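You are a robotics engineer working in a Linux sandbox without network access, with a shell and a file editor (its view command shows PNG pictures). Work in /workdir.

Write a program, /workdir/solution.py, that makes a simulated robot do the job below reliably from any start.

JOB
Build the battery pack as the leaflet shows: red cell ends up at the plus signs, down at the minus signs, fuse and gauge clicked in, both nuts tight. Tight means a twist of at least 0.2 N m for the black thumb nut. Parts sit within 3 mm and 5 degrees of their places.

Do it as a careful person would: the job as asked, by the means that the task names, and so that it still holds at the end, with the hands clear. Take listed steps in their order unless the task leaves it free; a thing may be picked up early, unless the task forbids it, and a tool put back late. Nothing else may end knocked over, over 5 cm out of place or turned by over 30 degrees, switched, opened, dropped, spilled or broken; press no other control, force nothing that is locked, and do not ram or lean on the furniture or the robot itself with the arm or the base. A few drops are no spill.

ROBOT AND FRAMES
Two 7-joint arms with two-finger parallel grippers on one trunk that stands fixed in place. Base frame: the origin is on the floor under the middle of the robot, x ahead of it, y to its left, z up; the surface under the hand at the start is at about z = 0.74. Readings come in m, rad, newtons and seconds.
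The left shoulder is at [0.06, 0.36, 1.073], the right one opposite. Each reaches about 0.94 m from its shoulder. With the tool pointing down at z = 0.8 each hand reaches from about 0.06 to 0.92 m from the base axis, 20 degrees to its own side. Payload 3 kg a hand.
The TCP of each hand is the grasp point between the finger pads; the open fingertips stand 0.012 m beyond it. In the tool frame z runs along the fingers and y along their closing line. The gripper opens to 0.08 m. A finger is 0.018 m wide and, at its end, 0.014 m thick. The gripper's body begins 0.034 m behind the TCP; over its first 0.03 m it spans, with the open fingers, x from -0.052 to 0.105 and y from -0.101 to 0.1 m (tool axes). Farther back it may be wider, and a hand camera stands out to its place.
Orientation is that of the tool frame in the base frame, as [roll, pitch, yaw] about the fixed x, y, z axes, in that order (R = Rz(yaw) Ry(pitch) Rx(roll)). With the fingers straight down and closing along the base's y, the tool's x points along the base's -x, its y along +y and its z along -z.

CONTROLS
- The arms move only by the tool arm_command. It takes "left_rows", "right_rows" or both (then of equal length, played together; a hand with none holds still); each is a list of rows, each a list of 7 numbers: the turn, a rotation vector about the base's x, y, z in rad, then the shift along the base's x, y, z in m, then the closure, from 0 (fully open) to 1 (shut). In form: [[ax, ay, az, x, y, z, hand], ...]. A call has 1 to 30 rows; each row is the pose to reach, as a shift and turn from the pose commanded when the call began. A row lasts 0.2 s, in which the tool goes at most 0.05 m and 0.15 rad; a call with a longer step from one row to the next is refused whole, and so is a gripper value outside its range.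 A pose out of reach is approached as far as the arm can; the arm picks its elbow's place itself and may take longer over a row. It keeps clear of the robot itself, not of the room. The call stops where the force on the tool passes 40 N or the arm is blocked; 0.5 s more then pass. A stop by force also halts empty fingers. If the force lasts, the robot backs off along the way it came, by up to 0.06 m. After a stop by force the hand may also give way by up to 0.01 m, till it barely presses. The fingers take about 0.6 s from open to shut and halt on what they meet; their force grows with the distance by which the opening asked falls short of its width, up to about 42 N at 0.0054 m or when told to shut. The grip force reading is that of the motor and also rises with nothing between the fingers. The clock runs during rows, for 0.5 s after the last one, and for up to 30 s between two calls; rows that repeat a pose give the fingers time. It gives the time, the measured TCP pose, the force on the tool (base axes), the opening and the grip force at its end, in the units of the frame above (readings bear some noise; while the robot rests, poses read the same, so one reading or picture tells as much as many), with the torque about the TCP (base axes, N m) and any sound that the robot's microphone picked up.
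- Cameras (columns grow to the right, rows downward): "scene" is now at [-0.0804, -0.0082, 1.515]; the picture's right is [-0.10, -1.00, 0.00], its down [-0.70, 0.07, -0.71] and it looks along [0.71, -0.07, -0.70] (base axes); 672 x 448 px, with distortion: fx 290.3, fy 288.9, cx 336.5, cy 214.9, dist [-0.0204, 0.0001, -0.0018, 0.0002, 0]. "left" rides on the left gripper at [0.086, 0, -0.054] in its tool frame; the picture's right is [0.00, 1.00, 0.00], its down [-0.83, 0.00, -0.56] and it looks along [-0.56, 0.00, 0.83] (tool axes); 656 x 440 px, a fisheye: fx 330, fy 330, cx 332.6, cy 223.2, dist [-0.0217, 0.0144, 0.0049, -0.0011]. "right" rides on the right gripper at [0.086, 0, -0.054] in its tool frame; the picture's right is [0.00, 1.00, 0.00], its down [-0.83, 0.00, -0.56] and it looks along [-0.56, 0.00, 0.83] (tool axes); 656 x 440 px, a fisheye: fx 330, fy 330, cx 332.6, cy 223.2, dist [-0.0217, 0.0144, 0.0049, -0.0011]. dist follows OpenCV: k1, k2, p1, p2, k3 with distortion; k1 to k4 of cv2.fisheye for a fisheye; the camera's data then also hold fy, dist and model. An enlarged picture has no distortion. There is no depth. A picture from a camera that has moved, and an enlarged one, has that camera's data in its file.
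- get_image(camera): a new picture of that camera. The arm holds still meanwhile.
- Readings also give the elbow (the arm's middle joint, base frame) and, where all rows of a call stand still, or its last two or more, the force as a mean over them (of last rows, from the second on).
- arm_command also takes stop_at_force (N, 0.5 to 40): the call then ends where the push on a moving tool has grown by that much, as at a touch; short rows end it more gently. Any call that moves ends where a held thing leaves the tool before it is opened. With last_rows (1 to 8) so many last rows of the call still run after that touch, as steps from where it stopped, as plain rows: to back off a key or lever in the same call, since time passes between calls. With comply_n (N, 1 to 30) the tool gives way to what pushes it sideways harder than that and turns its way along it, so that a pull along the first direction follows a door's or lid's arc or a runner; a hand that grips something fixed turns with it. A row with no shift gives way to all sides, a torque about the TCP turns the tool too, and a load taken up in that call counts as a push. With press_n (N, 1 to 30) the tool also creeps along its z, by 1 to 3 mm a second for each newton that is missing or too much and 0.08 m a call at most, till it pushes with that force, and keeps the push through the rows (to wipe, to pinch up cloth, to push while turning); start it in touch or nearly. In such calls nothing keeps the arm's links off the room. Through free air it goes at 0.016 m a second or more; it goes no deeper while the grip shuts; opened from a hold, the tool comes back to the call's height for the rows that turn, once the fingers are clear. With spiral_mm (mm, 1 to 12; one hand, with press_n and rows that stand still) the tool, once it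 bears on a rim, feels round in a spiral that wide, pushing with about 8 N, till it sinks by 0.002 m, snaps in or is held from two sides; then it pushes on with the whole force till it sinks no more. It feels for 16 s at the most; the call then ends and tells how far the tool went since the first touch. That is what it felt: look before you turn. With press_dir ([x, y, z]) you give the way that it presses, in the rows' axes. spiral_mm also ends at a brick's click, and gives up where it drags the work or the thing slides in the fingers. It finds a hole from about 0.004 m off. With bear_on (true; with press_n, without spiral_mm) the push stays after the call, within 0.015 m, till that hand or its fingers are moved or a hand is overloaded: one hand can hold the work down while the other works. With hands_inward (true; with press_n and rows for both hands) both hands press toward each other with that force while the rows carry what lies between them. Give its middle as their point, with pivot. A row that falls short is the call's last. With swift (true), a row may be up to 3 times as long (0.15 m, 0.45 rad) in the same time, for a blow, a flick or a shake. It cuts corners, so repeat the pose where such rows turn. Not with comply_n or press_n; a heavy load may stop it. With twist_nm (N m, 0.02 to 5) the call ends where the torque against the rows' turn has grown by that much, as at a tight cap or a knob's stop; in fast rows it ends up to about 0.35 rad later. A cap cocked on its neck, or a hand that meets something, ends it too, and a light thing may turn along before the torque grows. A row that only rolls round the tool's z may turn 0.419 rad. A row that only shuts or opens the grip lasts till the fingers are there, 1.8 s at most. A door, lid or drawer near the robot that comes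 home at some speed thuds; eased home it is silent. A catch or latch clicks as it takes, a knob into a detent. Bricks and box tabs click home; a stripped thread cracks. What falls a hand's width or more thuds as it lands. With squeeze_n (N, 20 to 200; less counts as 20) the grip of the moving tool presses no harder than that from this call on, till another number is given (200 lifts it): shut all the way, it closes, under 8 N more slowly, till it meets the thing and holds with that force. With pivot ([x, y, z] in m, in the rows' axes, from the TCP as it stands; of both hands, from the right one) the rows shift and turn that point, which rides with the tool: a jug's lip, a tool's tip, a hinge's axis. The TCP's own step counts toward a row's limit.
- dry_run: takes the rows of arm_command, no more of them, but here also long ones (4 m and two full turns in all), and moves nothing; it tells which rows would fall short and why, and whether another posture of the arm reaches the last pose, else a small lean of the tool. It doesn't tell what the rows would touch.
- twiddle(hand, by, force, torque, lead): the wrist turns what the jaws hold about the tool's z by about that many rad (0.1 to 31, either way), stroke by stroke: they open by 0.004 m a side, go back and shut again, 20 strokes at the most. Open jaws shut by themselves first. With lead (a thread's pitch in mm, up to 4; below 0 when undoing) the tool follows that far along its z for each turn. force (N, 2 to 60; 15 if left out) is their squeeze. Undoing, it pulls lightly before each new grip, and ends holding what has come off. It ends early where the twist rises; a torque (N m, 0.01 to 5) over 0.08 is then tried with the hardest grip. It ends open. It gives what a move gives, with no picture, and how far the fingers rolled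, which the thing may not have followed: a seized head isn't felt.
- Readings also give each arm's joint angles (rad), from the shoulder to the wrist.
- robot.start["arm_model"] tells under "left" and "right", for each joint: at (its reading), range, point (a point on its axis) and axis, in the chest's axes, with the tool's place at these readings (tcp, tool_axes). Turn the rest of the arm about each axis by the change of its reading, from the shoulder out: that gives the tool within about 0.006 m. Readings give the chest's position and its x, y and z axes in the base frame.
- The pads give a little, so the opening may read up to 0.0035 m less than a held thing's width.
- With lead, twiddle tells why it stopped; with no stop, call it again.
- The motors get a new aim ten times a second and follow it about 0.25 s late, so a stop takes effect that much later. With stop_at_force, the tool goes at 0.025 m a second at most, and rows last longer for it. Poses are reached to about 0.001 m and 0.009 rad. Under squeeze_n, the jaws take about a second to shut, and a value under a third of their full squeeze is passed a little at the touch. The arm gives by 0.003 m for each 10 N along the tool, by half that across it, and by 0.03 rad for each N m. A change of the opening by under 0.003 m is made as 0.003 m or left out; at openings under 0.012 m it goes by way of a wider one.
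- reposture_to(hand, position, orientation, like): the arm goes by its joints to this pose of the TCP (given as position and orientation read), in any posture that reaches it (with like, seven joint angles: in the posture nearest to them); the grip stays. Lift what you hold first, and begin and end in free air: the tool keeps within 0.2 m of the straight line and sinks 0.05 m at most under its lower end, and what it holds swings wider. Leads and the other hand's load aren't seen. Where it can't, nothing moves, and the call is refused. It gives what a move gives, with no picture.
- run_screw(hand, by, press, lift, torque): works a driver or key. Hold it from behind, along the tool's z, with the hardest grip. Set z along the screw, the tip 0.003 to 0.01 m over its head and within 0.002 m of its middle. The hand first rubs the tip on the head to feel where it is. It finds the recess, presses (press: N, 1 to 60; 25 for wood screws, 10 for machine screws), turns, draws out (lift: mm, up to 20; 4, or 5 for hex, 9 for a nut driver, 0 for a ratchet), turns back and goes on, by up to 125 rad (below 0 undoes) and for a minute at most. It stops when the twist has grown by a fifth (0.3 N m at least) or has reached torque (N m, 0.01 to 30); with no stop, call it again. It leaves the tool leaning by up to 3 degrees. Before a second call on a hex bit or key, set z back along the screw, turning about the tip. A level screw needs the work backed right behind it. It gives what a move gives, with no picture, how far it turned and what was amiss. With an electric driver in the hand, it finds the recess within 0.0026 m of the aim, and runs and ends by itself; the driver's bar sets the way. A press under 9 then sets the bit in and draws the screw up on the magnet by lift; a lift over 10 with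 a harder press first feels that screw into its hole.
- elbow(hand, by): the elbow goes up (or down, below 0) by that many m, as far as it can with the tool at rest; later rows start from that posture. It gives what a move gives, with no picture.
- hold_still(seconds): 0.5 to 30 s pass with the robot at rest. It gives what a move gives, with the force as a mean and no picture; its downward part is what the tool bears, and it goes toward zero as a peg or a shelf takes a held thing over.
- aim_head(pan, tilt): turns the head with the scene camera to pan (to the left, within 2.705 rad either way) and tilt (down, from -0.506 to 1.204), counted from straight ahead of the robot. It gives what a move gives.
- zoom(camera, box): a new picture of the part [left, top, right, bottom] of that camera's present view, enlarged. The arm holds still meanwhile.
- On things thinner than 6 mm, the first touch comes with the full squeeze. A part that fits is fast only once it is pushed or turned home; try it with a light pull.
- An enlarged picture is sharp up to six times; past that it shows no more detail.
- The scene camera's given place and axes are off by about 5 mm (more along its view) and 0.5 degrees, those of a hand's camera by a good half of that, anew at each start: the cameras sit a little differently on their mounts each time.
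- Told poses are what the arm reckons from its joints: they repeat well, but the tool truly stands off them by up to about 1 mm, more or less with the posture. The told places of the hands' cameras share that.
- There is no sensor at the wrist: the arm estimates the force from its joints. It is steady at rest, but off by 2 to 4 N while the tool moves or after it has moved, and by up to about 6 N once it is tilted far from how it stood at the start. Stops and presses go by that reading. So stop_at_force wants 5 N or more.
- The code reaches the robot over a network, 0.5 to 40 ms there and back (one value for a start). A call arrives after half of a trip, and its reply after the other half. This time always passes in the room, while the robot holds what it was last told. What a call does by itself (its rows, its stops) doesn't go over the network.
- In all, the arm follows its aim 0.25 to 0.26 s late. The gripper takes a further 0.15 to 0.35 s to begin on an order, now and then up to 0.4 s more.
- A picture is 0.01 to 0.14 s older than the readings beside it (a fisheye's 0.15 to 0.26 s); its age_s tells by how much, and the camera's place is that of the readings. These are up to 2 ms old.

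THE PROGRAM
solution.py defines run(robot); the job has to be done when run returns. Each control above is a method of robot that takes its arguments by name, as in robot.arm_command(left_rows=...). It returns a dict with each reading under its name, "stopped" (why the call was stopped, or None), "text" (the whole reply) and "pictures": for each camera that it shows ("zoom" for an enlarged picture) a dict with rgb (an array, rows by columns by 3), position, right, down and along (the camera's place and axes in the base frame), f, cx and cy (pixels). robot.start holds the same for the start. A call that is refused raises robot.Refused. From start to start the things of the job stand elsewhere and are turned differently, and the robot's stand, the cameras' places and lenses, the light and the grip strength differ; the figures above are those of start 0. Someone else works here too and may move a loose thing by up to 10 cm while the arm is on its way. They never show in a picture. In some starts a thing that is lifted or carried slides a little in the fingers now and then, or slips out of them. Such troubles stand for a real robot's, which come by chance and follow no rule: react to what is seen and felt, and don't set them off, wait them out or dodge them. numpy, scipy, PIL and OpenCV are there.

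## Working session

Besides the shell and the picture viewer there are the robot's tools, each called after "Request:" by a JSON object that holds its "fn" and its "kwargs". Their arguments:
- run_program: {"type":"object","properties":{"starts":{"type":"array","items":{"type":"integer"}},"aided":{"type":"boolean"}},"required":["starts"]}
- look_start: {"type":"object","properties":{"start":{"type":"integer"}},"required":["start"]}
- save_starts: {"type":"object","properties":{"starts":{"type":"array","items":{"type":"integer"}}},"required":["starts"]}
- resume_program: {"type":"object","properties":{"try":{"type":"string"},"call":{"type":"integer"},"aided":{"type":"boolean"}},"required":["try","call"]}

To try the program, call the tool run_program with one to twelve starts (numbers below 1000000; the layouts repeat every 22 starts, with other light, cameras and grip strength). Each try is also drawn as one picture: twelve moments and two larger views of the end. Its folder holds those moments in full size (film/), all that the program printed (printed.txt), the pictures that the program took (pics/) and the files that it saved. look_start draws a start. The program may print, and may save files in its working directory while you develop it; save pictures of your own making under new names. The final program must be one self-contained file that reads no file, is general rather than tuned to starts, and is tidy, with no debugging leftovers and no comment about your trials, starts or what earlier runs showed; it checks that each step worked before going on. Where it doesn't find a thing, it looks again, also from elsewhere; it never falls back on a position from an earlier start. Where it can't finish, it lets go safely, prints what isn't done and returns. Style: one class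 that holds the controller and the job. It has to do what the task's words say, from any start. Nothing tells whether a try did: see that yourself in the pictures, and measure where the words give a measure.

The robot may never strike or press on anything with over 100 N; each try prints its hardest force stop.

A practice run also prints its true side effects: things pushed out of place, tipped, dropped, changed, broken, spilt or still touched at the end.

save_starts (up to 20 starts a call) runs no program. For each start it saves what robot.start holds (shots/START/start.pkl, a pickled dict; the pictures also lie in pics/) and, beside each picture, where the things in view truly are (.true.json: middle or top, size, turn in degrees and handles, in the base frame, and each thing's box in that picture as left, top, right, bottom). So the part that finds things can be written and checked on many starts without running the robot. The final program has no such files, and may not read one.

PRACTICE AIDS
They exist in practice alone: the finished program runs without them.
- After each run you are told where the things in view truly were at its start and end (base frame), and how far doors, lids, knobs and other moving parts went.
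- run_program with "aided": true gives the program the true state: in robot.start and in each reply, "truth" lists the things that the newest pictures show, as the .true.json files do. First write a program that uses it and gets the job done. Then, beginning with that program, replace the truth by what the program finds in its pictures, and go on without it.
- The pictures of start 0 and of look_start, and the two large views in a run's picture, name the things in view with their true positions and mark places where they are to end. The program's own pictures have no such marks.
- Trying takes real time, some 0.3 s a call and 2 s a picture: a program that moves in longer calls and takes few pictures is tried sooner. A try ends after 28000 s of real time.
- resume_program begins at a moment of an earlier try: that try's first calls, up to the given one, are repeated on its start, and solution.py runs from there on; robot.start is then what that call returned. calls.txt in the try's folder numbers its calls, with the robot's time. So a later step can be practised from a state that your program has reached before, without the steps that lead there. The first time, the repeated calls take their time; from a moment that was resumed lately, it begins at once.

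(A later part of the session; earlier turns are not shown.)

```bash
cd /workdir && sed -n 88,118p src/e_survey.py; cat src/f_plan.py src/g_handle.py
```

```text
    def colour_at(self, view, points):
        """The log(R, G, B) that a picture shows at these points; not a number outside it."""
        pixel = self.pixels(view, points).reshape(-1, 1, 2).astype(np.float32)
        return cv2.remap(view["log"], pixel, None, cv2.INTER_LINEAR, borderValue=(np.nan,) * 3).reshape(-1, 3)

    def tinted(self, view, colour):
        """The picture's pixels that have a colour (mix, least value, share), judged against the mat's."""
        colours = self.colour_at(view, carry(self.holder, np.mgrid[-370:370:6, -180:130:6, 0:1].reshape(3, -1).T * MM))
        colours = colours[np.isfinite(colours[:, 0])]
        if len(colours) > 1000 or view["hand"] not in self.mat_colour:
            self.mat_colour[view["hand"]] = np.median(colours, 0)
        return np.float32((view["log"] - self.mat_colour[view["hand"]]) @ np.float32(colour[0]) > colour[1])

    def footprint(self, view, items):
        """The picture's pixels that these (model, place) cover."""
        mask = np.zeros(view["log"].shape[:2], np.uint8)
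        for model, place in items:
            for corners in model["corners"]:
                points = carry(place, corners)
                if carry(inverse(view["pose"]), points)[:, 2].min() > 0.01:
                    cv2.fillConvexPoly(mask, cv2.convexHull(self.pixels(view, points).round().astype(np.int32)), 1)
        return mask

    def around(self, point, but=None, reach=0.17):
        """The (model, place) of the things near a point."""
        items = self.scenery + [self.item(part) for part in self.parts if part is not but]
        return [item for item in items if np.linalg.norm(item[1][:2, 3] - point[:2]) < reach]

    def field(self, view, step):
        """A grid of points on the mat and the table below a camera."""

    # ------------------------------------------------------------ planning hops

    def handling(self, kind, grips, places, relief, rise=0.05, sweep=0):
        """What it costs to hold a part at each place, and the tool's pose there, by hand, place and grip.

        With sweep, the hand must be able to turn the part through that many degrees there."""
        spins = spun(np.arange(0, 360, 15)) if sweep else self.kinds[kind]["spins"]
        tools = places[:, None, None] @ spins @ grips["frames"][:, None]
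        cost = np.full((2,) + tools.shape[:3], np.inf)
        down = tools[..., 2, 2] < -0.55
        for side, hand in enumerate(self.SIDES):
            cost[side][down] = np.maximum(*(self.strain(hand, shifted(tools[down], up * Z), relief)
                                            for up in (0, rise)))
        some = np.isfinite(cost).any(0)
        openings = np.broadcast_to(grips["widths"][:, None] + PLAY, some.shape)
        cost[:, some] += self.crowding(relief, tools[some], openings[some])
        cost = ndimage.maximum_filter1d(cost, 1 + sweep // 15, mode="wrap")
        place, grip = np.indices(tools.shape[:2])
        return cost.min(-1), tools[place, grip, cost.argmin(-1)]

    def taking(self, part, grips, relief):
        """Like handling, where the part lies; what has failed before costs more."""
        cost, tools = self.handling(part["kind"], grips, part["place"][None], relief)
        for tool in part["failed"]:
            cost += 2 * np.exp(-np.linalg.norm(tools - tool, axis=(-2, -1)) / 0.3)
        return cost + grips["costs"], tools

    def clearings(self, kind, rests, relief, count=8):
        """Free places on the mat, clear of the holder's own, where a part can rest in one of these ways."""
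        facts = self.kinds[kind]
        turns = self.holder @ spun(np.arange(0, 360 / facts["turns"], 30))
        level = np.uint8(abs(relief[0] - self.holder[2, 3]) < 1.5 * MM)
        grid = np.mgrid[-360:361:10, -170:121:10, 0:1].reshape(3, -1).T * MM
        spots = carry(self.holder, grid[(abs(grid[:, 0]) > 0.13) | (grid[:, 1] < -0.07)])
        room = self.height(cv2.distanceTransform(level, cv2.DIST_L2, 5), spots) * MM
        score = np.minimum(room, facts["radius"] + 0.04) - 0.12 * np.linalg.norm(spots[:, :2] - (0.62, 0), axis=1)
        chosen = []
        for _ in range(count):
            chosen.append(spots[score.argmax()])
            score[np.linalg.norm(spots - chosen[-1], axis=1) < 0.17 / np.sqrt(count)] = -1
        places = np.concatenate([
            pose(np.array(chosen)[:, None] - carry(rest, self.models[kind]["extent"])[:, 2].min() * Z,
                 (turns @ rest)[:, :3, :3]).reshape(-1, 4, 4) for rest in rests])
        on_mat = (self.height(self.floor, carry(places, facts["skin"])) > self.holder[2, 3] - 2 * MM).all(1)
        apart = (abs(carry(inverse(self.holder) @ places, facts["skin"])[..., :2]) > (0.085, 0.042)).any(2).all(1)
        free = self.gap(relief[5 if kind == "holder" else 14], places, facts["skin"]) > -1.5 * MM
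        return places[on_mat & apart & free]

    def nests(self, kind, relief):
        """Places in the foam blocks or the fuse's stand where a part stays upright, each with a cost."""
        if kind == "fuse":
            return [(self.spot(*FUSE_STAND) @ pose(-4 * MM * Z, turn(X * tilt * DEG)) @ pose(7 * MM * Z), abs(tilt) / 4)
                    for tilt in (0, 3, -3, 6, -6)]
        facts = self.kinds[kind]
        empty = [at for at in FOAMS if self.height(relief[14], self.spot(*at)[:3, 3]) < self.holder[2, 3] + 0.024]
        return [(self.spot(*at, z) @ turned @ rest, 0) for (z, rest), at, turned
                in product(facts.get("nests", ()), empty, spun(np.arange(0, 360 / facts["turns"], 30)))]

    def askew(self, kind, places):
        """By how many degrees a part at each of these places is tilted from the nearest of its proper rests."""
        facts = self.kinds[kind]
        ups = (np.array(facts["rests"] + facts.get("stands", []))[:, None] @ facts["spins"])[..., 2, :3]
        return np.arccos(np.clip((places[..., 2, :3] @ ups.reshape(-1, 3).T).max(-1), -1, 1)) / DEG

    def grabs(self, part):
        """Rough grips of a part, whichever way round it lies; those across and along it cost least."""
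        kind, axes = part["kind"], pose(axes=part["place"][:3, :3])
        corners, level = carry(axes, self.models[kind]["extent"]) / MM, self.middle(kind, axes)[2] / MM
        angle = cv2.minAreaRect(np.float32(corners[:, :2]))[2]
        leans = (0, 15, -15, 30, -30, 40, -40, 48, -48)
        return self.sift(kind, [(inverse(axes) @ frame, width, cost + 0.2 * abs(depth - 5) + 20 * bool(skew % 90))
                                for depth, skew in product((8, 5, 3, 1), range(0, 180, 15)) for frame, width, cost
                                in snatches(corners, Z, level - depth, leans, angles=[angle + skew])])

    def turn_over(self, part):
        """A hop that lays a fallen part on a free spot, as nearly the right way up as the hand can turn it."""
        kind, relief, grips = part["kind"], self.relief([part]), self.grabs(part)
        first, takes = self.taking(part, grips, relief)
        spots = np.unique(self.clearings(kind, [pose()], relief)[:, :2, 3], axis=0)
        yaws, leans = np.mgrid[-180:180:30, -54:55:9].reshape(2, -1) * DEG
        attitudes = pose(axes=turn(np.outer(yaws, Z)) @ turn(np.outer(leans, Y)) @ DOWN)
        options = []
        for side, _, grip in zip(*np.nonzero(first < first.min() + 15)):
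            hand, hold = list(self.SIDES)[side], inverse(part["place"]) @ takes[side, 0, grip]
            places = attitudes @ inverse(hold)
            tilts = self.askew(kind, places)
            places, tilts = places[tilts < tilts.min() + 12], tilts[tilts < tilts.min() + 12]
            lowest = carry(places, self.models[kind]["extent"])[..., 2].min(1)
            for spot, drop in product(spots[::2], (0, 0.007, 0.015, 0.025)):
                stages = shifted(places, np.append(spot, self.holder[2, 3] + drop) - np.outer(lowest, Z))
                costs = sum(self.strain(hand, shifted(stages @ hold, up * Z), relief) for up in (0, 0.05))
                costs += first[side, 0, grip] + np.maximum(0, tilts - 10) / 3 + 150 * drop
                options += [(cost, hand, grip, hold, stage) for cost, stage in zip(costs, stages) if cost < np.inf]
        for cost, hand, grip, hold, stage in sorted(options, key=lambda option: option[0])[:8000]:
            if self.crowding(relief, (stage @ hold)[None], grips["widths"][[grip]] + PLAY)[0] < np.inf:
                return dict(part=part, hand=hand, width=grips["widths"][grip], rough=True, cost=cost + 4 * HOP,
                            take=part["place"] @ hold, place=stage, purpose="stage")
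        return None

    def cheapest(self, part, grips, taking, putting, extra, purposes, rough=False):
        """The best hop among these ways to take a part and to put it down, which cost that much extra."""
        (first, takes), (second, puts) = taking, putting
        total = first + second + extra
        side, place, grip = np.unravel_index(total.argmin(), total.shape)
        take, put = takes[side, 0, grip], puts[side, place, grip]
        return dict(part=part, hand=list(self.SIDES)[side], width=grips["widths"][grip], rough=rough, cost=total.min(),
                    take=take, place=put @ inverse(take) @ part["place"], purpose=purposes[place])

    def stagings(self, part, relief, taking, ends, aside):
        """The best hops to a place on the way, given what it costs to end the way with each hand and grip."""
        kind, facts = part["kind"], self.kinds[part["kind"]]
        count = 900 if kind == "holder" else 24 if aside else 8
        clearings = self.clearings(kind, facts.get("stands", facts["rests"]), relief, count)
        priced = [(place, float(kind == "cell")) for place in clearings] + self.nests(kind, relief)
        if not priced:
            return []
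        stages, prices = map(np.array, zip(*priced))
        purposes = np.where(np.arange(len(stages)) < len(clearings), "stage", "nest")
        grips, onward = facts["grips"], np.full((len(stages), 1), np.inf)
        putting = self.handling(kind, grips, stages, relief)
        for _ in range(3):
            ending = np.concatenate([ends, putting[0] + onward], 1).min(1, keepdims=True)
            onward = (HOP + prices + (putting[0] + grips["costs"] + ending).min((0, 2)))[:, None]
        if aside:
            onward = np.where(aside(stages)[:, None], np.minimum(onward, 30), np.inf)
        hops = [self.cheapest(part, grips, taking, putting, onward, purposes)]
        if "rough" in facts and taking[0].min() > ROUGH:
            best = np.argsort(self.taking(part, facts["rough"], relief)[0].min((0, 1)))[:60]
            grips, onward[purposes == "nest"] = {name: column[best] for name, column in facts["rough"].items()}, np.inf
            hops.append(self.cheapest(part, grips, self.taking(part, grips, relief),
                                      self.handling(kind, grips, stages, relief), onward + ROUGH, purposes, True))
        return hops

    def plan(self, part, goals, penalties, aside=None):
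        """The best next hop of a part on its way to one of the goals; None if there is no way.

        With aside, which tells the places that may be used, the hop ends on a stage in any case."""
        kind, grips, relief = part["kind"], self.kinds[part["kind"]]["grips"], self.relief([part])
        taking = self.taking(part, grips, relief)
        putting = self.handling(kind, grips, goals, relief, *((0.036, STROKE) if kind == "nut" else (0.07, 0)))
        extra = penalties[:, None] + np.where(grips["weak"], np.inf, 0)
        hops = [] if aside else [self.cheapest(part, grips, taking, putting, extra, ["goal"] * len(goals))]
        if aside or hops[0]["cost"] > HOP:
            hops += self.stagings(part, relief, taking, putting[0] + extra, aside)
        return min((hop for hop in hops if hop["cost"] < np.inf), key=lambda hop: hop["cost"], default=None)

    # ------------------------------------------------------------ taking and placing

    def lower(self, hand, goal, step=2.5 * MM, force=7):
        """Moves gently to a pose unless something is touched; returns how far above it the tool is then."""
        self.glide(hand, goal, step, stop_at_force=force)
        return self.tool(hand)[2, 3] - goal[2, 3]

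    def press(self, hand, force, rows=3, **options):
        """Pushes straight down with this force."""
        self.play(hand, [self.aim[hand]] * rows, press_n=force, press_dir=[0, 0, -1], **options)
        self.aim[hand] = shifted(self.aim[hand], -0.3 * MM * force * Z)

    def rise(self, hand, height):
        self.glide(hand, shifted(self.aim[hand], height * Z), 0.015, rest=2)
        self.settle(hand)

    def apart(self, kind, one, other):
        """How far two places of a part are from each other, in m and degrees, its symmetry aside."""
        turned = one @ self.kinds[kind]["spins"]
        angle = np.linalg.norm(turn_of(turned[:, :3, :3] @ other[:3, :3].T), axis=1).min()
        if kind in ("cell", "nut"):
            angle = np.arccos(np.clip(one[:3, 2] @ other[:3, 2], -1, 1))
        return np.linalg.norm(self.middle(kind, one) - self.middle(kind, other)), angle / DEG

    def forget(self, part):
        """Strikes out a part that is not where it was thought to be, and looks for it."""
        self.parts = [other for other in self.parts if other is not part]
        self.seek(self.middle(part["kind"], part["place"]) * [1, 1, 0] + MAT_TOP * Z)

    def inspect(self, part, hand, above, opening):
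        """Takes a hand to a pose above a part; returns where the part is seen and how well that matches.

        A part that is hidden from there is looked at from elsewhere."""
        kind, middle = part["kind"], self.middle(part["kind"], part["place"])
        self.travel(hand, above, opening)
        view = self.snap(hand, middle, self.kinds[kind]["radius"] + 0.012)
        place, match = self.examine(kind, part["place"], [view], part, coloured=False)
        if match < 0.7:
            looser = self.examine(kind, part["place"], [view], part, coloured=False, freely=True)
            place, match = looser if looser[1] > match + 0.15 else (place, match)
        if kind in LOPSIDED:
            reverse = self.examine(kind, place @ spun(180), [view], part, coloured=False)
            place, match = reverse if reverse[1] > match + 0.03 else (place, match)
        if match < 0.4 and self.outline(*self.item(part), view, self.around(middle, part))["seen"] < 0.5:
            place, match = self.study(kind, part["place"], part)
            self.travel(hand, above, opening)
            return self.settled(kind, place), match * self.plausible(kind, place, part)
        return place, match

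    def take(self, hop):
        """Looks at the part from just above and grips it; returns whether it is in the hand."""
        part, hand = hop["part"], hop["hand"]
        kind, opening = part["kind"], hop["width"] + PLAY
        grip = inverse(part["place"]) @ hop["take"]
        height = max(0.035, 0.014 - self.gap(self.relief()[5], hop["take"], self.finger_points(opening)))
        place, match = self.inspect(part, hand, shifted(hop["take"], height * Z), opening)
        if match < 0.4:
            self.forget(part)
            return False
        moved, turned = self.apart(kind, place, part["place"])
        part["place"] = place = self.settled(kind, place) if kind == "nut" else place
        if moved > 5 * MM or turned > 6:
            return False
        tool = place @ grip
        self.glide(hand, shifted(tool, height * Z))
        feel = 1.5 * MM * (kind == "fuse" and abs(place[2, 2]) < 0.5)
        self.lower(hand, shifted(tool, 4 * MM * Z), 4 * MM)
        short = self.lower(hand, shifted(tool, -feel * Z), MM, 5)
        if short < 3.5 * MM + feel:
            if feel:
                self.glide(hand, shifted(self.tool(hand), 0.7 * MM * Z))
            offset = inverse(tool) @ self.tool(hand)
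            self.set_jaws(hand, 0)
            least = max(2 * MM, hop["width"] * (0.4 if hop["rough"] else 1) - 4.5 * MM)
            if least < self.opening(hand) < hop["width"] + 2 * MM:
                self.held[hand] = (part, grip @ pose(offset[:3, 3] * [1, 0, 1], turn(turn_of(offset) * Y)))
                return True
            self.set_jaws(hand, opening)
        part["failed"].append(hop["take"])
        self.rise(hand, height)
        return False

    def check_grip(self, hand, view, rough):
        """Measures how the held part sits between the fingers."""
        part, grip = self.held[hand]
        model, tool = self.models[part["kind"]], view["tool"]
        others, expected = self.around(tool[:3, 3], part), tool @ inverse(grip)
        spread, about = (4, 2, 4, 10, 10, 15) if rough else (3, 1, 3, 1, 5, 1), tool
        pitches, asides = (0, 12, -12, 25, -25), (0, 2.5, -2.5)
        if part["kind"] == "nut" and not rough:     # it lies flat on both pads, and can only slide down
            spread, about = (0.4, 1, 3, 0.02, 0.02, 0.02), pose(tool[:3, 3], attitude(0 * X, swing_and_yaw(tool)[1]))
            pitches = asides = (0,)
        best = (None, 0.0)
        for pitch, slide, aside in product(pitches, (0, -2, 2, 5, 10), asides):
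            if best[1] < (0.5 if pitch else 0.7) and not (pitch and aside):
                guess = nudged(expected, spreads((aside, 0, slide, 0, pitch, 0)), about)
                place, share = self.fit(model, guess, [view], others, spread, 3, about)
                change = inverse(place) @ expected
                share -= 0.3 * np.linalg.norm(turn_of(change)) + 15 * np.linalg.norm(change[:3, 3]) * (not rough)
                best = max(best, (place, share), key=lambda found: found[1])
        if best[1] < 0.3 or self.opening(hand) < 2 * MM:
            raise RuntimeError(f"the {part['kind']} is not held as it should be")
        self.held[hand] = (part, inverse(best[0]) @ tool)

    def hover(self, hand, place, aside=0.0, rough=False):
        """Takes the held part to just above all that stands round a place, and checks the grip there.

        Returns a picture of both, and the height."""
        part, grip = self.held[hand]
        facts, relief = self.kinds[part["kind"]], self.relief([part])
        height = max(0.0, -self.gap(relief[14], place, facts["skin"])) + 0.009
        over = shifted(place, height * Z - aside * self.holder[:3, 1])
        self.travel(hand, over @ grip)
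        middle = (self.middle(part["kind"], over) + place[:3, 3]) / 2
        view = self.snap(hand, middle, facts["radius"] + 0.02 + height / 3)
        self.check_grip(hand, view, rough)
        return view, height

    def drift(self, hand, view, support, near):
        """The small motion that takes a support (model, place) to where the picture shows it."""
        part, grip = self.held[hand]
        others = [item for item in self.around(near, part) if item[0] is not support[0]]
        others.append((self.models[part["kind"]], view["tool"] @ inverse(grip)))
        place, share = self.fit(*support, [view], others, (1.5, 1.5, 1, 0.2, 0.2, 0.4), 3, pose(near))
        return place @ inverse(support[1]) if share > 0.35 else pose()

    def let_go(self, hand, opening):
        """Opens the jaws; what they held stays where it is."""
        if self.held[hand]:
            part, grip = self.held[hand]
            part["place"], self.held[hand] = self.tool(hand) @ inverse(grip), None
        self.set_jaws(hand, opening)

    def set_down(self, hand, place, rough):
        """Lowers the held part until it touches the mat at a place."""
        view, height = self.hover(hand, place, rough=rough)
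        tool = shifted(view["tool"], -height * Z) if rough else place @ self.held[hand][1]
        self.glide(hand, shifted(tool, height * Z), 0.02, rest=1)
        self.lower(hand, shifted(tool, -4 * MM * Z), 1.5 * MM, 5)

    def rub_in(self, hand, holder):
        """Presses on the holder with shut fingertips and circles, so that it drops between its corner stops."""
        cost, tools = (values[list(self.SIDES).index(hand), 0]
                       for values in self.taking(holder, self.kinds["holder"]["touch"], self.relief()))
        if not np.isfinite(cost.min()):
            raise RuntimeError(f"the {hand} hand can't press on the holder")
        self.rise(hand, 0.045)
        self.travel(hand, shifted(tools[cost.argmin()], 0.07 * Z))
        self.set_jaws(hand, 0)
        self.glide(hand, shifted(tools[cost.argmin()], 0.01 * Z), stop_at_force=7)
        self.lower(hand, shifted(tools[cost.argmin()], -0.01 * Z), 1.5 * MM, 5)
        radii = np.interp(np.arange(30), (0, 12, 20, 29), (1, 3, 3, 0)) * MM
        self.play(hand, shifted(self.aim[hand], radii[:, None] * spun(np.arange(30) * 45)[:, :3, 0]),
                  press_n=7, press_dir=[0, 0, -1], stop_at_force=15)
        self.rise(hand, 0.01)

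    def park(self, hand):
        """Sets the held part down on a free spot of the mat, as it hangs in the fingers, and lets go."""
        part, grip = self.held[hand]
        relief, hanging = self.relief([part]), inverse(self.holder) @ self.tool(hand) @ inverse(grip)
        rests = spun(np.arange(0, 360, 360 / min(12, self.kinds[part["kind"]]["turns"]))) @ pose(axes=hanging[:3, :3])
        tools = self.clearings(part["kind"], rests, relief) @ grip
        tools = np.concatenate([shifted(tools, lift * MM * Z) for lift in (3, 8, 16)])
        cost = (sum(self.strain(hand, shifted(tools, up * Z), relief) for up in (0, 0.04)) + 300 * tools[:, 2, 3]
                + self.crowding(relief, tools, np.full(len(tools), self.opening(hand) + PLAY)))
        if not np.isfinite(cost).any():
            raise RuntimeError(f"there is no room to set the {part['kind']} down")
        self.travel(hand, shifted(tools[cost.argmin()], 0.03 * Z))
        self.lower(hand, shifted(tools[cost.argmin()], -0.02 * Z), 2 * MM, 5)
        self.let_go(hand, self.opening(hand) + PLAY)

    def put(self, hand, place, support):
        """Lowers the held part to a place on or in its support (model, place), feeling for it if need be."""
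        kind = self.held[hand][0]["kind"]
        for _ in range(4):
            view, height = self.hover(hand, place, 0.055 * (self.kinds[kind]["radius"] > 0.05))
            tool = self.drift(hand, view, support, place[:3, 3]) @ place @ self.held[hand][1]
            self.glide(hand, shifted(tool, height * Z), 0.02, rest=1)
            self.settle(hand)
            for _ in range(3):
                if self.lower(hand, tool, 1.2 * MM if kind == "gauge" else 2.5 * MM) < 2 * MM:
                    return
                before = self.tool(hand)
                self.press(hand, 8, spiral_mm=3)
                if self.tool(hand)[2, 3] < tool[2, 3] + 2 * MM:
                    return
                if before[2, 3] - self.tool(hand)[2, 3] < 3 * MM:
                    break
                tool[:2, 3] = self.tool(hand)[:2, 3]
        raise RuntimeError(f"the {kind} does not go in")
```

```bash
cd /workdir && cat src/h_plug.py src/i_job.py src/z_run.py; cat dev_tail.py; cat build.py; cat r1.py full.py; cat st.py
```

```text
    # ------------------------------------------------------------ plugging in

    def distance(self, hand, tools):
        """How near a hand comes to the other one at each of these poses."""
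        other = self.OTHER[hand]
        points = np.vstack([self.finger_points(0.08), self.finger_points(0.0), self.palm_skin])[::3]
        tree = cKDTree(carry(self.tool(other), points))
        return tree.query(carry(tools, points), distance_upper_bound=0.2)[0].min(1)

    def insight(self, model, place, view, others):
        """How firmly a view fixes a model's shifts (by mm) and turns (by degrees), as an information matrix."""
        line = self.outline(model, place, view, others)
        slopes = np.stack([((self.pixels(view, carry(nudged(place, change), line["point"])) - line["pixel"])
                            * line["normal"]).sum(1) for change in np.diag(spreads(np.ones(6)))], 1)
        return slopes.T @ (slopes * line["weight"][:, None])

    def watch(self, hand, seat):
        """Brings the free hand to where its camera adds most to the view of the hand that holds a plug."""
        other, (part, grip), view = self.OTHER[hand], self.held[hand], self.snap(hand, seat[:3, 3], 0.03)
        model, place, relief = self.models[part["kind"]], view["tool"] @ inverse(grip), self.relief([part])
        others = self.around(seat[:3, 3], part, 0.25)
        known = self.insight(model, place, view, others) + np.diag([1, 1, 1, 0.1, 0.1, 0.1])
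        tips = np.array([[1, 0, 0, 0, -0.12, 0], [0, 1, 0, 0.12, 0, 0], [0, 0, 0, 0, 0, 0.12]])
        options = []
        for distance in (0.2, 0.27, 0.35):
            tools, costs = self.viewpoints(other, seat[:3, 3], distance, relief, 48)
            tools, costs = tools[np.isfinite(costs)], costs[np.isfinite(costs)]
            for tool, cost, gap in zip(tools, costs, self.distance(other, tools)):
                if gap > 0.05:
                    eye = dict(view, pose=self.eye(other, tool), f=2000, centre=np.zeros(2))
                    eye["centre"] = 328 - self.pixels(eye, seat[:3, 3])
                    doubt = np.linalg.inv(known + self.insight(model, place, eye, others))
                    slots = self.outline(self.models["socket"], seat, eye, others + [(model, place)])
                    options.append((0.15 * cost + 0.5 * np.log(np.trace(tips @ doubt @ tips.T)) - slots["seen"], tool))
        for _, tool in sorted(options, key=lambda option: option[0])[:20]:
            poses = self.route(other, tool, relief, 0.08)
            if poses and self.distance(other, np.array(poses)).min() > 0.04:
                self.closure[other] = 0.0
                self.follow(other, poses)
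                return True
        return False

    def line_up(self, hand, base, socket, hands):
        """Measures the held plug and the thing it goes into with these hands' cameras.

        Returns the tool's pose at which the plug is home."""
        part, grip = self.held[hand]
        model, tool, about = self.models[part["kind"]], self.tool(hand), pose((base["place"] @ socket)[:3, 3])
        views = [self.snap(eye, about[:3, 3] + 6 * MM * Z, 0.028) for eye in hands]
        plug = tool @ inverse(grip)

        def scene(values):
            sights = []
            for view in views:
                error = nudged(pose(), values[12:] * (view["hand"] != hand), about)
                below = (self.models[base["kind"]], error @ nudged(base["place"], values[:6], about))
                above = (model, error @ nudged(plug, values[6:12]))
                fingers = [(screen, error @ where) for screen, where in views[0]["screens"]]
                sights += [(*below, view, [above, self.item(self.the("holder"))] + fingers),
                           (*above, view, [below] + fingers)]
            return sights

        spread = spreads((1, 1, 1, 0.5, 0.5, 0.5, 1.5, 1.5, 1.5, 3, 3, 3, 1.5, 1.5, 1.5, 0.2, 0.2, 0.2))
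        sight, best = unit(plug[:3, 3] - views[0]["pose"][:3, 3]), (0.0, np.zeros(18))
        for pitch, slide in product((0, 10, -10), (0, 3, -3, 6, -6)) if len(views) > 1 else [(0, 0)]:
            if best[0] < 0.75:
                guess = nudged(shifted(plug, slide * MM * sight), pitch * DEG * np.append(0 * Y, Y), tool)
                start = np.pad(np.append((guess - plug)[:3, 3], turn_of(guess @ inverse(plug))), 6)
                values, share = self.adjust(scene, spread, np.array([3, 2, 1.4, 1, 0.6, 0.4, 0.4]) * MM, start)
                shares = [self.fit(model, place, [view], others, [0.05] * 6, 0.4)[1]
                          for _, place, view, others in scene(values)[1::2]]
                best = max(best, (np.mean(shares) * (share > 0.4) - 10 * np.linalg.norm(values[6:9]), values),
                           key=lambda fit: fit[0])
        self.held[hand] = (part, inverse(nudged(plug, best[1][6:12])) @ tool)
        base["place"] = nudged(base["place"], best[1][:6], about)
        return base["place"] @ socket @ self.held[hand][1]

    def feed(self, hand, home, start, firmly):
        """Steps the tool straight down toward home; firmly, until the plug snaps in. Returns whether it is in.

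        The board rocks if the push strays toward its front, so the arm's sideways give is made good at each step."""
        give = 0.15 * MM * (Z + home[:3, 2] * home[2, 2]) * [1, 1, 0]
        unloaded, trim = self.force(hand)[2], (self.aim[hand] - home)[:3, 3] * [1, 1, 0]
        height, load, off, free = start, 0.0, self.tool(hand)[:3, 3] - home[:3, 3], start
        while load < (24 if firmly else 4) and height > (-22 if firmly else -0.5) * MM:
            trim += 0.5 * (0.4 * MM * self.holder[:3, 1] * (firmly and load > 3) - off) * [1, 1, 0]
            stop = self.play(hand, [shifted(home, trim + height * Z - give * max(0, load - 2))] * 2)
            if stop or self.now.get("heard"):
                break
            load, off = self.force(hand)[2] - unloaded, self.tool(hand)[:3, 3] - home[:3, 3]
            height -= (0.8 if load < 5 else 1.3) * MM
            free = off[2] if load < 5.5 else free
            if load > 14 and free - off[2] < 0.5 * MM:
                break
        return "snap" in str(self.now.get("heard")) if firmly else self.tool(hand)[2, 3] < home[2, 3] + 1.5 * MM

    def plug(self, hand, base, socket):
        """Puts the held plug into the board or the stand, at the place socket in that thing's frame."""
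        kind, firmly = self.held[hand][0]["kind"], base["kind"] == "board"
        clear = (10 if firmly else 7) * MM
        self.hover(hand, base["place"] @ socket)
        self.glide(hand, shifted(self.line_up(hand, base, socket, [hand]), (clear + 4 * MM) * Z), 0.01, rest=2)
        hands = [hand] + [self.OTHER[hand]] * self.watch(hand, base["place"] @ socket)
        for _ in range(4):
            for _ in range(2):
                home = self.line_up(hand, base, socket, hands)
                self.glide(hand, shifted(home, clear * Z), 5 * MM, rest=2)
                self.settle(hand)
            if self.feed(hand, home, clear - 0.8 * MM, firmly):
                return
            self.glide(hand, shifted(home, clear * Z), 2 * MM, rest=2)
        raise RuntimeError(f"the {kind} does not go into the {base['kind']}")

    # ------------------------------------------------------------ screwing on

    @staticmethod
    def helix(tools, turned):
        """The poses of a stroke that begins when the nut has gone so many degrees down its thread."""
        return shifted(tools, -np.outer(np.clip((turned + ARC) / 360, 0, THREAD - 1), MM * Z))

    def start_nut(self, hand, place):
        """Sets the held nut on its post; returns the tool's poses for a stroke about that."""
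        view, height = self.hover(hand, place @ spun(STROKE / 2))
        place = self.drift(hand, view, self.item(self.the("holder")), place[:3, 3]) @ place
        tools = place @ spun(STROKE / 2 - ARC) @ self.held[hand][1]
        self.glide(hand, shifted(tools[0], height * Z), 0.02, rest=1)
        self.settle(hand)
        for _ in range(2):
            above = self.lower(hand, shifted(tools[0], -4 * MM * Z), MM, 5) - 4 * MM
            if above < MM:
                break
        if above < -2.5 * MM:
            raise RuntimeError("the nut has missed its post")
        return shifted(tools, (above - 0.8 * MM) * Z)

    def regrip(self, hand, poses, opening):
        """Opens the jaws round a nut, goes along the poses and shuts them on it again."""
        self.let_go(hand, opening)
        self.play(hand, poses)
        self.set_jaws(hand, 0)
        if self.opening(hand) < 0.02:
            self.set_jaws(hand, opening)
            raise RuntimeError("the nut has fallen off its post")

    def progress(self, hand, poses):
        """Which of these poses the tool is nearest to."""
        return np.linalg.norm(poses - self.tool(hand), axis=(1, 2)).argmin()

    def screw_on(self, hand, place, opening):
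        """Turns the held nut onto its post, stroke by stroke, until it is tight; one that binds is taken off."""
        tools = self.start_nut(hand, shifted(place, THREAD * MM * Z))
        held, turned, stalls = self.held[hand], 0.0, 0
        for _ in range(46):
            poses = self.helix(tools, turned)
            stop = self.play(hand, poses[1:], twist_nm=0.3 if turned < 360 * (THREAD + 2.3) else 0.23)
            reached = self.progress(hand, poses)
            turned += ARC[reached]
            stalls = stalls + 1 if "torque" in str(stop) and ARC[reached] < 40 else 0
            if stalls == 3:
                break
            self.regrip(hand, poses[reached::-1], opening)
        if stalls < 3 or turned < 360 * (THREAD - 1):
            self.unscrew(hand, tools, turned, opening)
            self.held[hand] = held
            raise RuntimeError("the nut did not run down its thread")

    def unscrew(self, hand, tools, turned, opening):
        """Turns a nut back until it follows a light pull."""
        for stroke in range(1, 33):
            left = min(turned, 360 * THREAD) - stroke * STROKE
            poses = self.helix(tools, left)
            self.regrip(hand, poses[self.progress(hand, poses):], opening)
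            self.play(hand, poses[-2::-1])
            if left < 30 and not self.glide(hand, shifted(tools[0], 0.012 * Z), MM, stop_at_force=6):
                return
        self.set_jaws(hand, opening)
        raise TimeoutError("a nut is stuck on its post")

    # ------------------------------------------------------------ the job

    def steps(self, base):
        """The leaflet's steps as (name, kind, seats), for a holder that stands at base."""
        bases = dict.fromkeys(SEATS, base) | dict(holder=self.holder)
        return [(name, kind, [bases[kind] @ pose(np.append(at, SEATS[kind]) * MM) @ stand for at in places])
                for name, kind, places, stand in STEPS]

    def loose(self, kind, seat):
        """The parts that are yet to be fitted; of the cells, those that stand the wrong way up come last."""
        parts = [part for part in self.parts if part["kind"] == kind and not part["built"]]
        return [part for part in parts if kind != "cell" or part["place"][2, 2] * seat[2, 2] > -0.5] or parts

    def vacant(self, kind, seats):
        """The seats in which no part has been built in."""
        return [seat for seat in seats if not any(
            part["built"] and part["kind"] == kind and np.linalg.norm(part["place"][:2, 3] - seat[:2, 3]) < 0.008
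            for part in self.parts)]

    def goals(self, kind, seats):
        """The places over these seats at which a part may be let go, with their costs."""
        lifts = np.array(self.kinds[kind].get("lifts", [0])) * MM
        return (np.array([shifted(seat, lift * Z) for seat in seats for lift in lifts]),
                np.tile(lifts - lifts[0], len(seats)) / 0.01)

    def next_hop(self, kind, seats):
        """The best hop that brings a loose part of this kind nearer to one of the seats, or clears its way."""
        parts = self.loose(kind, seats[0])
        parts = [part for part in parts if part["place"][2, 3] > self.holder[2, 3] + 0.037
                 and np.linalg.norm((part["place"] - seats[0])[:2, 3]) < 0.1] or parts
        for planner in (lambda part: self.plan(part, *self.goals(kind, seats)),
                        lambda part: self.askew(kind, part["place"]) > 10 and self.turn_over(part),
                        self.unblock, self.turn_over):
            hops = list(filter(None, map(planner, parts)))
            if hops:
                return min(hops, key=lambda hop: hop["cost"])
        return None

    def move_aside(self, part, aside=lambda places: np.ones(len(places), bool)):
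        """The best hop of a part to a free place, among those that aside allows."""
        seats = [seat for _, kind, seats in self.steps(self.holder) if kind == part["kind"] for seat in seats]
        return self.plan(part, *self.goals(part["kind"], seats), aside)

    def access(self, part, without=(), extra=()):
        """The least cost of taking a part in any way, with the hand and the tool's pose for that."""
        facts, relief = self.kinds[part["kind"]], self.relief([part, *without], extra)
        ways = [facts[name] for name in ("grips", "rough") if name in facts]
        if self.askew(part["kind"], part["place"]) > 10:
            ways.append(self.grabs(part))
        options = [(cost.min(), hand, tools.reshape(-1, 4, 4)[cost.argmin()]) for grips in ways
                   for hand, cost, tools in zip(self.SIDES, *self.taking(part, grips, relief))]
        return min(options, key=lambda option: option[0])

    def unblock(self, part):
        """A hop that takes a neighbour out of the way of the hand that is to take this part; None if none does."""
        empty = sum(other["built"] for other in self.parts) == 1
        others = [other for other in self.parts
                  if other is not part and (not other["built"] or empty and other["kind"] == "holder")]
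        others.sort(key=lambda other: np.linalg.norm((other["place"] - part["place"])[:2, 3]))
        enough = min(self.access(part)[0] - 1, 100)
        for group in [[other] for other in others[:4]] + [others[:count] for count in (2, 3, 4, 6, None)]:
            cost, hand, tool = self.access(part, group)
            fingers = cKDTree(carry(tool, np.vstack([self.finger_points(0.04), self.palm_skin])))
            wrist = cKDTree(self.posture(hand, tool[None])[0][0])

            def room(other, places):
                points = carry(places, self.kinds[other["kind"]]["skin"])
                return np.minimum(fingers.query(points)[0], wrist.query(points)[0] - BALL - 0.01).min(-1)

            blocking = [other for other in group if cost < enough and room(other, other["place"]) < 0.02]
            for least, other in product((0.035, 0.02), blocking):
                hop = self.move_aside(other, lambda places: room(other, places) > least)
                if hop:
                    return hop
        return None
< truncated lines 255-347 >
...ishap)
            hop["part"]["failed"].append(hop["take"])
            if self.held[hand]:
                self.hold_on(hand)
        if taken:
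            self.retire(self.OTHER[hand])
            self.rise(hand, 0.045)
            self.review(hop, seats, delivered)

    def hold_on(self, hand):
        """Empties a hand after a mishap: what it still holds is set down on the mat."""
        try:
            self.play(hand, [self.aim[hand]] * 4)
            if self.opening(hand) > 2 * MM:
                self.park(hand)
        except RuntimeError:
            self.play(hand, [self.aim[hand]] * 4)
            if self.opening(hand) > 2 * MM:
                raise
        self.let_go(hand, self.opening(hand) + 0.03 * bool(self.held[hand]))

    def carry_out(self, step):
        """Fills the seats of one of the leaflet's steps."""
        name, kind, seats = self.steps(self.the("holder")["place"])[step]
        for _ in range(12 + 4 * len(seats)):
            for part in self.loose(kind, seats[0]):
                part["built"] = kind not in FASTENERS and any(
                    self.sits(kind, part["place"], seat) for seat in self.vacant(kind, seats))
            if not self.vacant(kind, seats):
                return
            hop = self.next_hop(kind, self.vacant(kind, seats))
            if hop is None:
                raise RuntimeError(f"there is no way to fit the {name}")
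            self.perform(hop, seats)
        if self.vacant(kind, seats):
            raise RuntimeError(f"too many tries at the {name}")

    def build(self):
        """Does the whole job, and tells what is left undone if it can't."""
        step = 0
        try:
            self.survey()
            self.make_room()
            for step in range(len(STEPS)):
                self.carry_out(step)
            print("The pack is built.")
        except Exception as trouble:
            print(f"Stopped: {trouble}. Not done: {', '.join(name for name, *_ in STEPS[step:])}.")
        for hand in self.SIDES:
            try:
                if self.held[hand]:
                    self.hold_on(hand)
                self.retire(hand)
            except (RuntimeError, self.robot.Refused) as trouble:
                print(f"The {hand} hand could not be cleared: {trouble}.")


def run(robot):
    PackBuilder(robot).build()


import pickle, os, time, sys, traceback
np.set_printoptions(precision=1, suppress=True, linewidth=170)
def lean_of(t): return int(round(np.linalg.norm(swing_and_yaw(t)[0]) / DEG))
class Dev(PackBuilder):
    count = 0; stops = set()
    KEEP = ('arm_model', 'holder', 'offset', 'skew', 'mount', 'parts', 'held', 'aim', 'closure', 'arrivals', 'leaflet', 'mat_colour', 'count', 'lens')
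    def __init__(self, robot, state=None):
        global print
        print = lambda *a, p=print: (self.out.write('PRINT ' + ' '.join(map(str, a)) + '\n'), p(f'[{self.count}]', *a))
        self.out = open('log.txt', 'w'); self.fits = []; self.views = []; self.t0 = time.time(); self.quiet = 0
        self.arm_model = robot.start.get('arm_model')
        if state:
            S = pickle.load(open(state, 'rb')); start = robot.start
            robot.start = dict(start, pictures=S['lens'], arm_model=S['arm_model']); robot.start.setdefault('chest position', [0.0003, 0.0001, 1.0728])
        super().__init__(robot)
        if state:
            self.__dict__.update(S); self.lay_out()
            if 'holder' in self.missing(): self.parts.insert(0, dict(kind='holder', place=self.holder, built=True, failed=[]))
    def save(self, why=''):
        pickle.dump({k: getattr(self, k) for k in self.KEEP}, open(f'state{self.count}.pkl', 'wb')); self.say('STATE', self.count, why)
    def say(self, *a, loud=False):
        t = ' '.join(f'{x:.2f}' if isinstance(x, (float, np.floating)) else str(x) for x in a)
        self.out.write(f"[{self.count} {self.now['time']:.0f}s] {t}\n"); self.out.flush()
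        if loud: print(t)
    def loc(self, p):
        q = inverse(self.holder) @ p
        return f"{q[:3, 3] * 1e3} tilt {np.degrees(np.arccos(min(1, abs(q[2, 2])))):.1f} yaw {np.degrees(np.arctan2(*q[1::-1, 0 if abs(q[2, 0]) < .8 else 2])):.1f}"
    def call(self, control, **arguments):
        reply = super().call(control, **arguments)
        self.count += 1
        extra = {k: v for k, v in reply.items() if k not in ('text', 'pictures', 'truth', 'time', 'stopped') and not k.startswith(('left', 'right', 'chest', 'head')) and v}
        extra.pop('stop', 0); extra = {k: v for k, v in extra.items() if not k.startswith(('stop', 'the left tool', 'the right tool'))}
        if reply.get('stopped') and ('stop_at_force' not in arguments or '40' in reply['stopped']) or extra: self.say('  reply:', str(reply.get('stopped')).split('): ')[-1].split(';')[0][:120], str(extra)[:300])
        self.last = reply
        if reply.get('stopped') and reply['stopped'][:60] not in self.stops: self.stops.add(reply['stopped'][:60]); self.say('  stoptext', reply['stopped'][:300])
        for h in self.SIDES:
            if h + '_rows' in arguments and self.arm_model and self.last_relief and self.holder is not None: self.wristlog(h)
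        if control in ('elbow', 'reposture_to'): h = arguments['hand']; self.say('  ' + control, h, self.contortion(h, self.joints(h)), np.array(self.now[h + '_joint angles']), 'tool moved', np.linalg.norm((self.tool(h) - self.aim[h])[:3, 3]) * 1e3)
        return reply
    last_relief = None; least_room = (1, 0)
    def relief(self, *a, **k):
        r = super().relief(*a, **k)
        if sys._getframe(1).f_code.co_name == 'surroundings': self.last_relief = r
        return r
    def rehearse(self, *a):
        r = super().rehearse(*a); self.ills.append(round(float(r), 1)); return r
    def route(self, hand, *a):
        self.ills = []; r = super().route(hand, *a)
        if len(self.ills) != 1 or self.ills[0] > 1: self.say('  route', hand, r is not None, self.ills)
        return r
    def wristlog(self, h):
        M = self.arm_model[h]; T = np.eye(4); J = []
        for p, a, q0, q in zip(M['point'], M['axis'], M['at'], self.now[h + '_joint angles']):
            p, a = np.array(p), unit(np.array(a)); J.append((carry(T, p) + [0, 0, 1.0728], T[:3, :3] @ a)); R = turn(a * (q - q0)); T = T @ pose(p - R @ p, R)
        guess = self.posture(h, self.tool(h)[None])[0][0]; hinge = J[5][1] * np.sign(M['axis'][5][1]) * -self.SIDES[h]; fore = J[4][1] * np.sign(M['axis'][4][0])
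        balls = J[4][0] + BALLS @ np.array([hinge, fore]); real, told = self.headroom(self.last_relief, balls), self.headroom(self.last_relief, guess)
        self.least_room = min(self.least_room, (round(float(real), 3), self.count))
        if min(real, told) < 0.025: self.say('  wrist', h, 'room', real * 1e3, 'model', told * 1e3, 'lean', lean_of(self.tool(h)), 'ball off', (balls - guess)[2] * 1e3)
    def view_of(self, hand, picture):
        v = super().view_of(hand, picture); v['number'] = self.count + 0; v['age'] = picture.get('age_s', 0); v['width'] = self.opening(hand)
        self.views.append({k: x for k, x in v.items() if k not in ('log', 'screens')})
        return v
    def fit(self, model, place, views, others=(), *a, **k):
        r = super().fit(model, place, views, others, *a, **k)
        if not self.quiet:
            name = lambda m: next((n for n, x in self.models.items() if x is m), None)
            self.fits.append(dict(view=[v['number'] for v in views], kind=name(model), start=place, place=r[0], share=r[1], others=[(name(m), p) for m, p in others if name(m)]))
            d = r[0] @ inverse(place)
            if not self.mute: self.say('    fit', name(model), 'v', *[v['number'] for v in views], r[1], 'moved', (r[0][:3, 3] - place[:3, 3]) * 1e3, turn_of(d) / DEG)
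        return r
    def hush(name):
        def f(self, *a, **k):
            self.quiet += 1
            try: return getattr(PackBuilder, name)(self, *a, **k)
            finally: self.quiet -= 1
        return f
    scan, calibrate, find_leaflet, find_holder = map(hush, ('scan', 'calibrate', 'find_leaflet', 'find_holder'))
    def study(self, kind, place, *a):
        r = super().study(kind, place, *a); self.say('  study', kind, self.loc(r[0]), r[1]); return r
    def forget(self, part):
        self.say('FORGET', part['kind'], self.loc(part['place']), loud=True); super().forget(part)
        self.say('  now', self.parts[-1]['kind'], self.loc(self.parts[-1]['place']), 'missing', self.missing(), loud=True)
    def lower(self, hand, goal, *a, **k):
        r = super().lower(hand, goal, *a, **k)
        self.say('  lower', 'STOP' if self.last['stopped'] else '', 'short', r * 1e3, 'xy', (self.tool(hand) - goal)[:2, 3] * 1e3, 'F', np.array(self.now[hand + '_ft_force'])); return r
    def press(self, hand, force, *a, **k):
        t = self.tool(hand); r = super().press(hand, force, *a, **k)
        self.say('  press', force, k, 'moved', (self.tool(hand) - t)[:3, 3] * 1e3, 'F', np.array(self.now[hand + '_ft_force'])); return r
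    def set_jaws(self, hand, o):
        super().set_jaws(hand, o); self.screwing or self.say('  jaws', o * 1e3, '->', self.opening(hand) * 1e3)
    def perform(self, hop, *a):
        self.save()
        self.say('HOP', hop['part']['kind'], hop['hand'], hop['purpose'], 'rough' * int(hop['rough']), 'cost', hop['cost'], 'lean', lean_of(hop['take']), lean_of(hop['place'] @ inverse(hop['part']['place']) @ hop['take']), 'from', self.loc(hop['part']['place']), 'real', int(time.time() - self.t0))
        r = super().perform(hop, *a)
        self.say('  ended', self.loc(hop['part']['place']), 'built' * bool(hop['part']['built'])); return r
    def adjust(self, scene, spread, *a, **k):
        r = super().adjust(scene, spread, *a, **k)
        if len(spread) == 18: self.lined = scene(r[0]), r[0], r[1]
        return r
    def line_up(self, hand, base, k, hands):
        r = super().line_up(hand, base, k, hands); sights, values, share = self.lined
        name = lambda m: next((n for n, x in self.models.items() if x is m), None)
        for m, p, v, o in sights:
            self.fits.append(dict(view=[v['number']], kind=name(m), start=p, place=p, share=share, others=[(name(m), p) for m, p in o if name(m)]))
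        q = inverse(base['place'] @ k) @ self.tool(hand) @ inverse(self.held[hand][1]) @ pose(-6.9 * MM * Z)
        self.say('  line_up', share, 'tip', q[:3, 3] * 1e3, turn_of(q) / DEG, 'values', values / spreads(np.ones(18))); return r
    feeding = film = None
    def feed(self, hand, home, *a):
        self.feeding = home; self.trace = []
        try: r = super().feed(hand, home, *a)
        finally: self.feeding = None; self.say('  fed', ' '.join(self.trace))
        self.say('  feed ->', r); return r
    def play(self, hand, poses, **k):
        r = super().play(hand, poses, **k)
        if self.screwing is not None and 'twist_nm' in k:
            f = self.force(hand); self.screwing.append(f"{self.now[hand + '_ft_torque'][2]:.2f}({np.hypot(*f[:2]):.0f},{f[2]:.0f})" + (f"!{np.linalg.norm(turn_of(inverse(poses[0]) @ self.tool(hand))) / DEG:.0f}" if r else ''))
        if self.feeding is not None:
            H = self.holder[:3, :3].T; o = H @ (self.tool(hand) - self.feeding)[:3, 3] * 1e3; f = H @ self.force(hand)
            self.trace.append(f'{o[2]:.1f}:{f[2]:.0f}({o[0]:.1f},{o[1]:.1f}|{f[0]:.0f},{f[1]:.0f})')
            if self.film and f[2] > self.film:
                keep = self.now; self.film = f[2] + 4; [self.snap(h, self.feeding[:3, 3] - 0.012 * Z, 0.028) for h in self.SIDES]; self.now = keep; self.trace.append(f'<{self.count}>')
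        return r
    def check_grip(self, hand, *a):
        g = self.held[hand][1]; n = len(self.fits); self.mute = 1
        try: super().check_grip(hand, *a)
        finally:
            self.mute = 0; d = inverse(self.held[hand][1]) @ inverse(inverse(g))
            self.say('  grip', self.held[hand][0]['kind'], 'v', a[0]['number'], 'best', max(f['share'] for f in self.fits[n:]), 'n', len(self.fits) - n, 'moved', (inverse(self.held[hand][1]) - inverse(g))[:3, 3] * 1e3, turn_of(d) / DEG)
    mute = 0
    def locate(self, part, place, views):
        self.mute = 1; r = super().locate(part, place, views); self.mute = 0
        self.say('  locate v', *[v['number'] for v in views], r[1], self.loc(r[0]), 'off', self.apart(part['kind'], r[0], place)[0] * 1e3); return r
    def screw_on(self, *a):
        self.screwing = []
        try: super().screw_on(*a)
        finally: self.say('  strokes', ' '.join(self.screwing)); self.screwing = None
    screwing = None
    def park(self, hand):
        self.say('PARK', loud=True); super().park(hand)
    def dump(self):
        keep = {k: v for k, v in self.__dict__.items() if k in ('holder', 'offset', 'skew', 'mount', 'parts', 'views', 'fits', 'held')}
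        pickle.dump(keep, open('dump.pkl', 'wb'))
import sys,glob
s=''.join(open(f).read() for f in sorted(glob.glob('/workdir/src/[a-y]_*.py')))
if len(sys.argv)>1: s+=open('/workdir/dev_tail.py').read()+open('/workdir/'+sys.argv[1]).read()+''.join('\n'+a for a in sys.argv[2:])+'\n'
else: s+=open('/workdir/src/z_run.py').read()
open('/workdir/solution.py','w').write(s)
def run(robot):
    b = Dev(robot, '/workdir/runs/056_start58/state359.pkl')
    try: b.carry_out(4)
    except Exception: print(traceback.format_exc()[-1200:])
    b.save('end'); b.dump()
def run(robot):
    b = Dev(robot)
    try:
        b.build()
    except Exception:
        print(traceback.format_exc()[-1200:])
    b.save('end'); b.dump(); print('real', int(time.time() - b.t0), 'sim', int(b.now['time']), 'calls', b.count, 'room', b.least_room, 'offset', b.offset['left'] * 1e3)
exec(open('off.py').read())
def load(run,n=None):
    import glob,re
    ns=sorted(int(re.findall(r'state(\d+)',f)[0]) for f in glob.glob(f'runs/{run}/state*.pkl'))
    n=ns[-1] if n is None else ns[0] if n==0 else n
    S=pickle.load(open(f'runs/{run}/state{n}.pkl','rb'));b.__dict__.update(S);b.lay_out();return n
def lean(t): return int(round(np.linalg.norm(swing_and_yaw(t)[0])/DEG))
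def loc(p):
    q=inverse(b.holder)@p;return f"{(q[:3,3]*1e3).round(1)} tilt {np.degrees(np.arccos(min(1,abs(q[2,2])))):.1f} yaw {np.degrees(np.arctan2(*q[1::-1,0 if abs(q[2,0])<.8 else 2])):.1f}"
def show():
    for p in b.parts:
        if not p['built']: print(p['kind'],loc(p['place']))
def why(part,name='grips',without=()):
    g=b.kinds[part['kind']][name];rel=b.relief([part,*without]);T=(part['place']@b.kinds[part['kind']]['spins'][:,None]@g['frames']).reshape(-1,4,4);W=np.tile(g['widths'],b.kinds[part['kind']]['turns'])+PLAY
    k=T[:,2,2]<-.55;T,W=T[k],W[k]
    for h in b.SIDES:
        s=np.maximum(b.strain(h,T,rel),b.strain(h,shifted(T,.05*Z),rel));ok=np.isfinite(s)
        f=b.gap(rel[1],T[ok],b.finger_points(W[ok]))*1e3;p=b.gap(rel[5],T[ok],b.palm_skin)*1e3
        o=np.argsort(-np.minimum(f,p))[:8]
        print(h,name,'reach',ok.sum(),'of',len(T),[f"L{lean(T[ok][i])} s{s[ok][i]:.1f} f{f[i]:.1f} p{p[i]:.1f}" for i in o])
```

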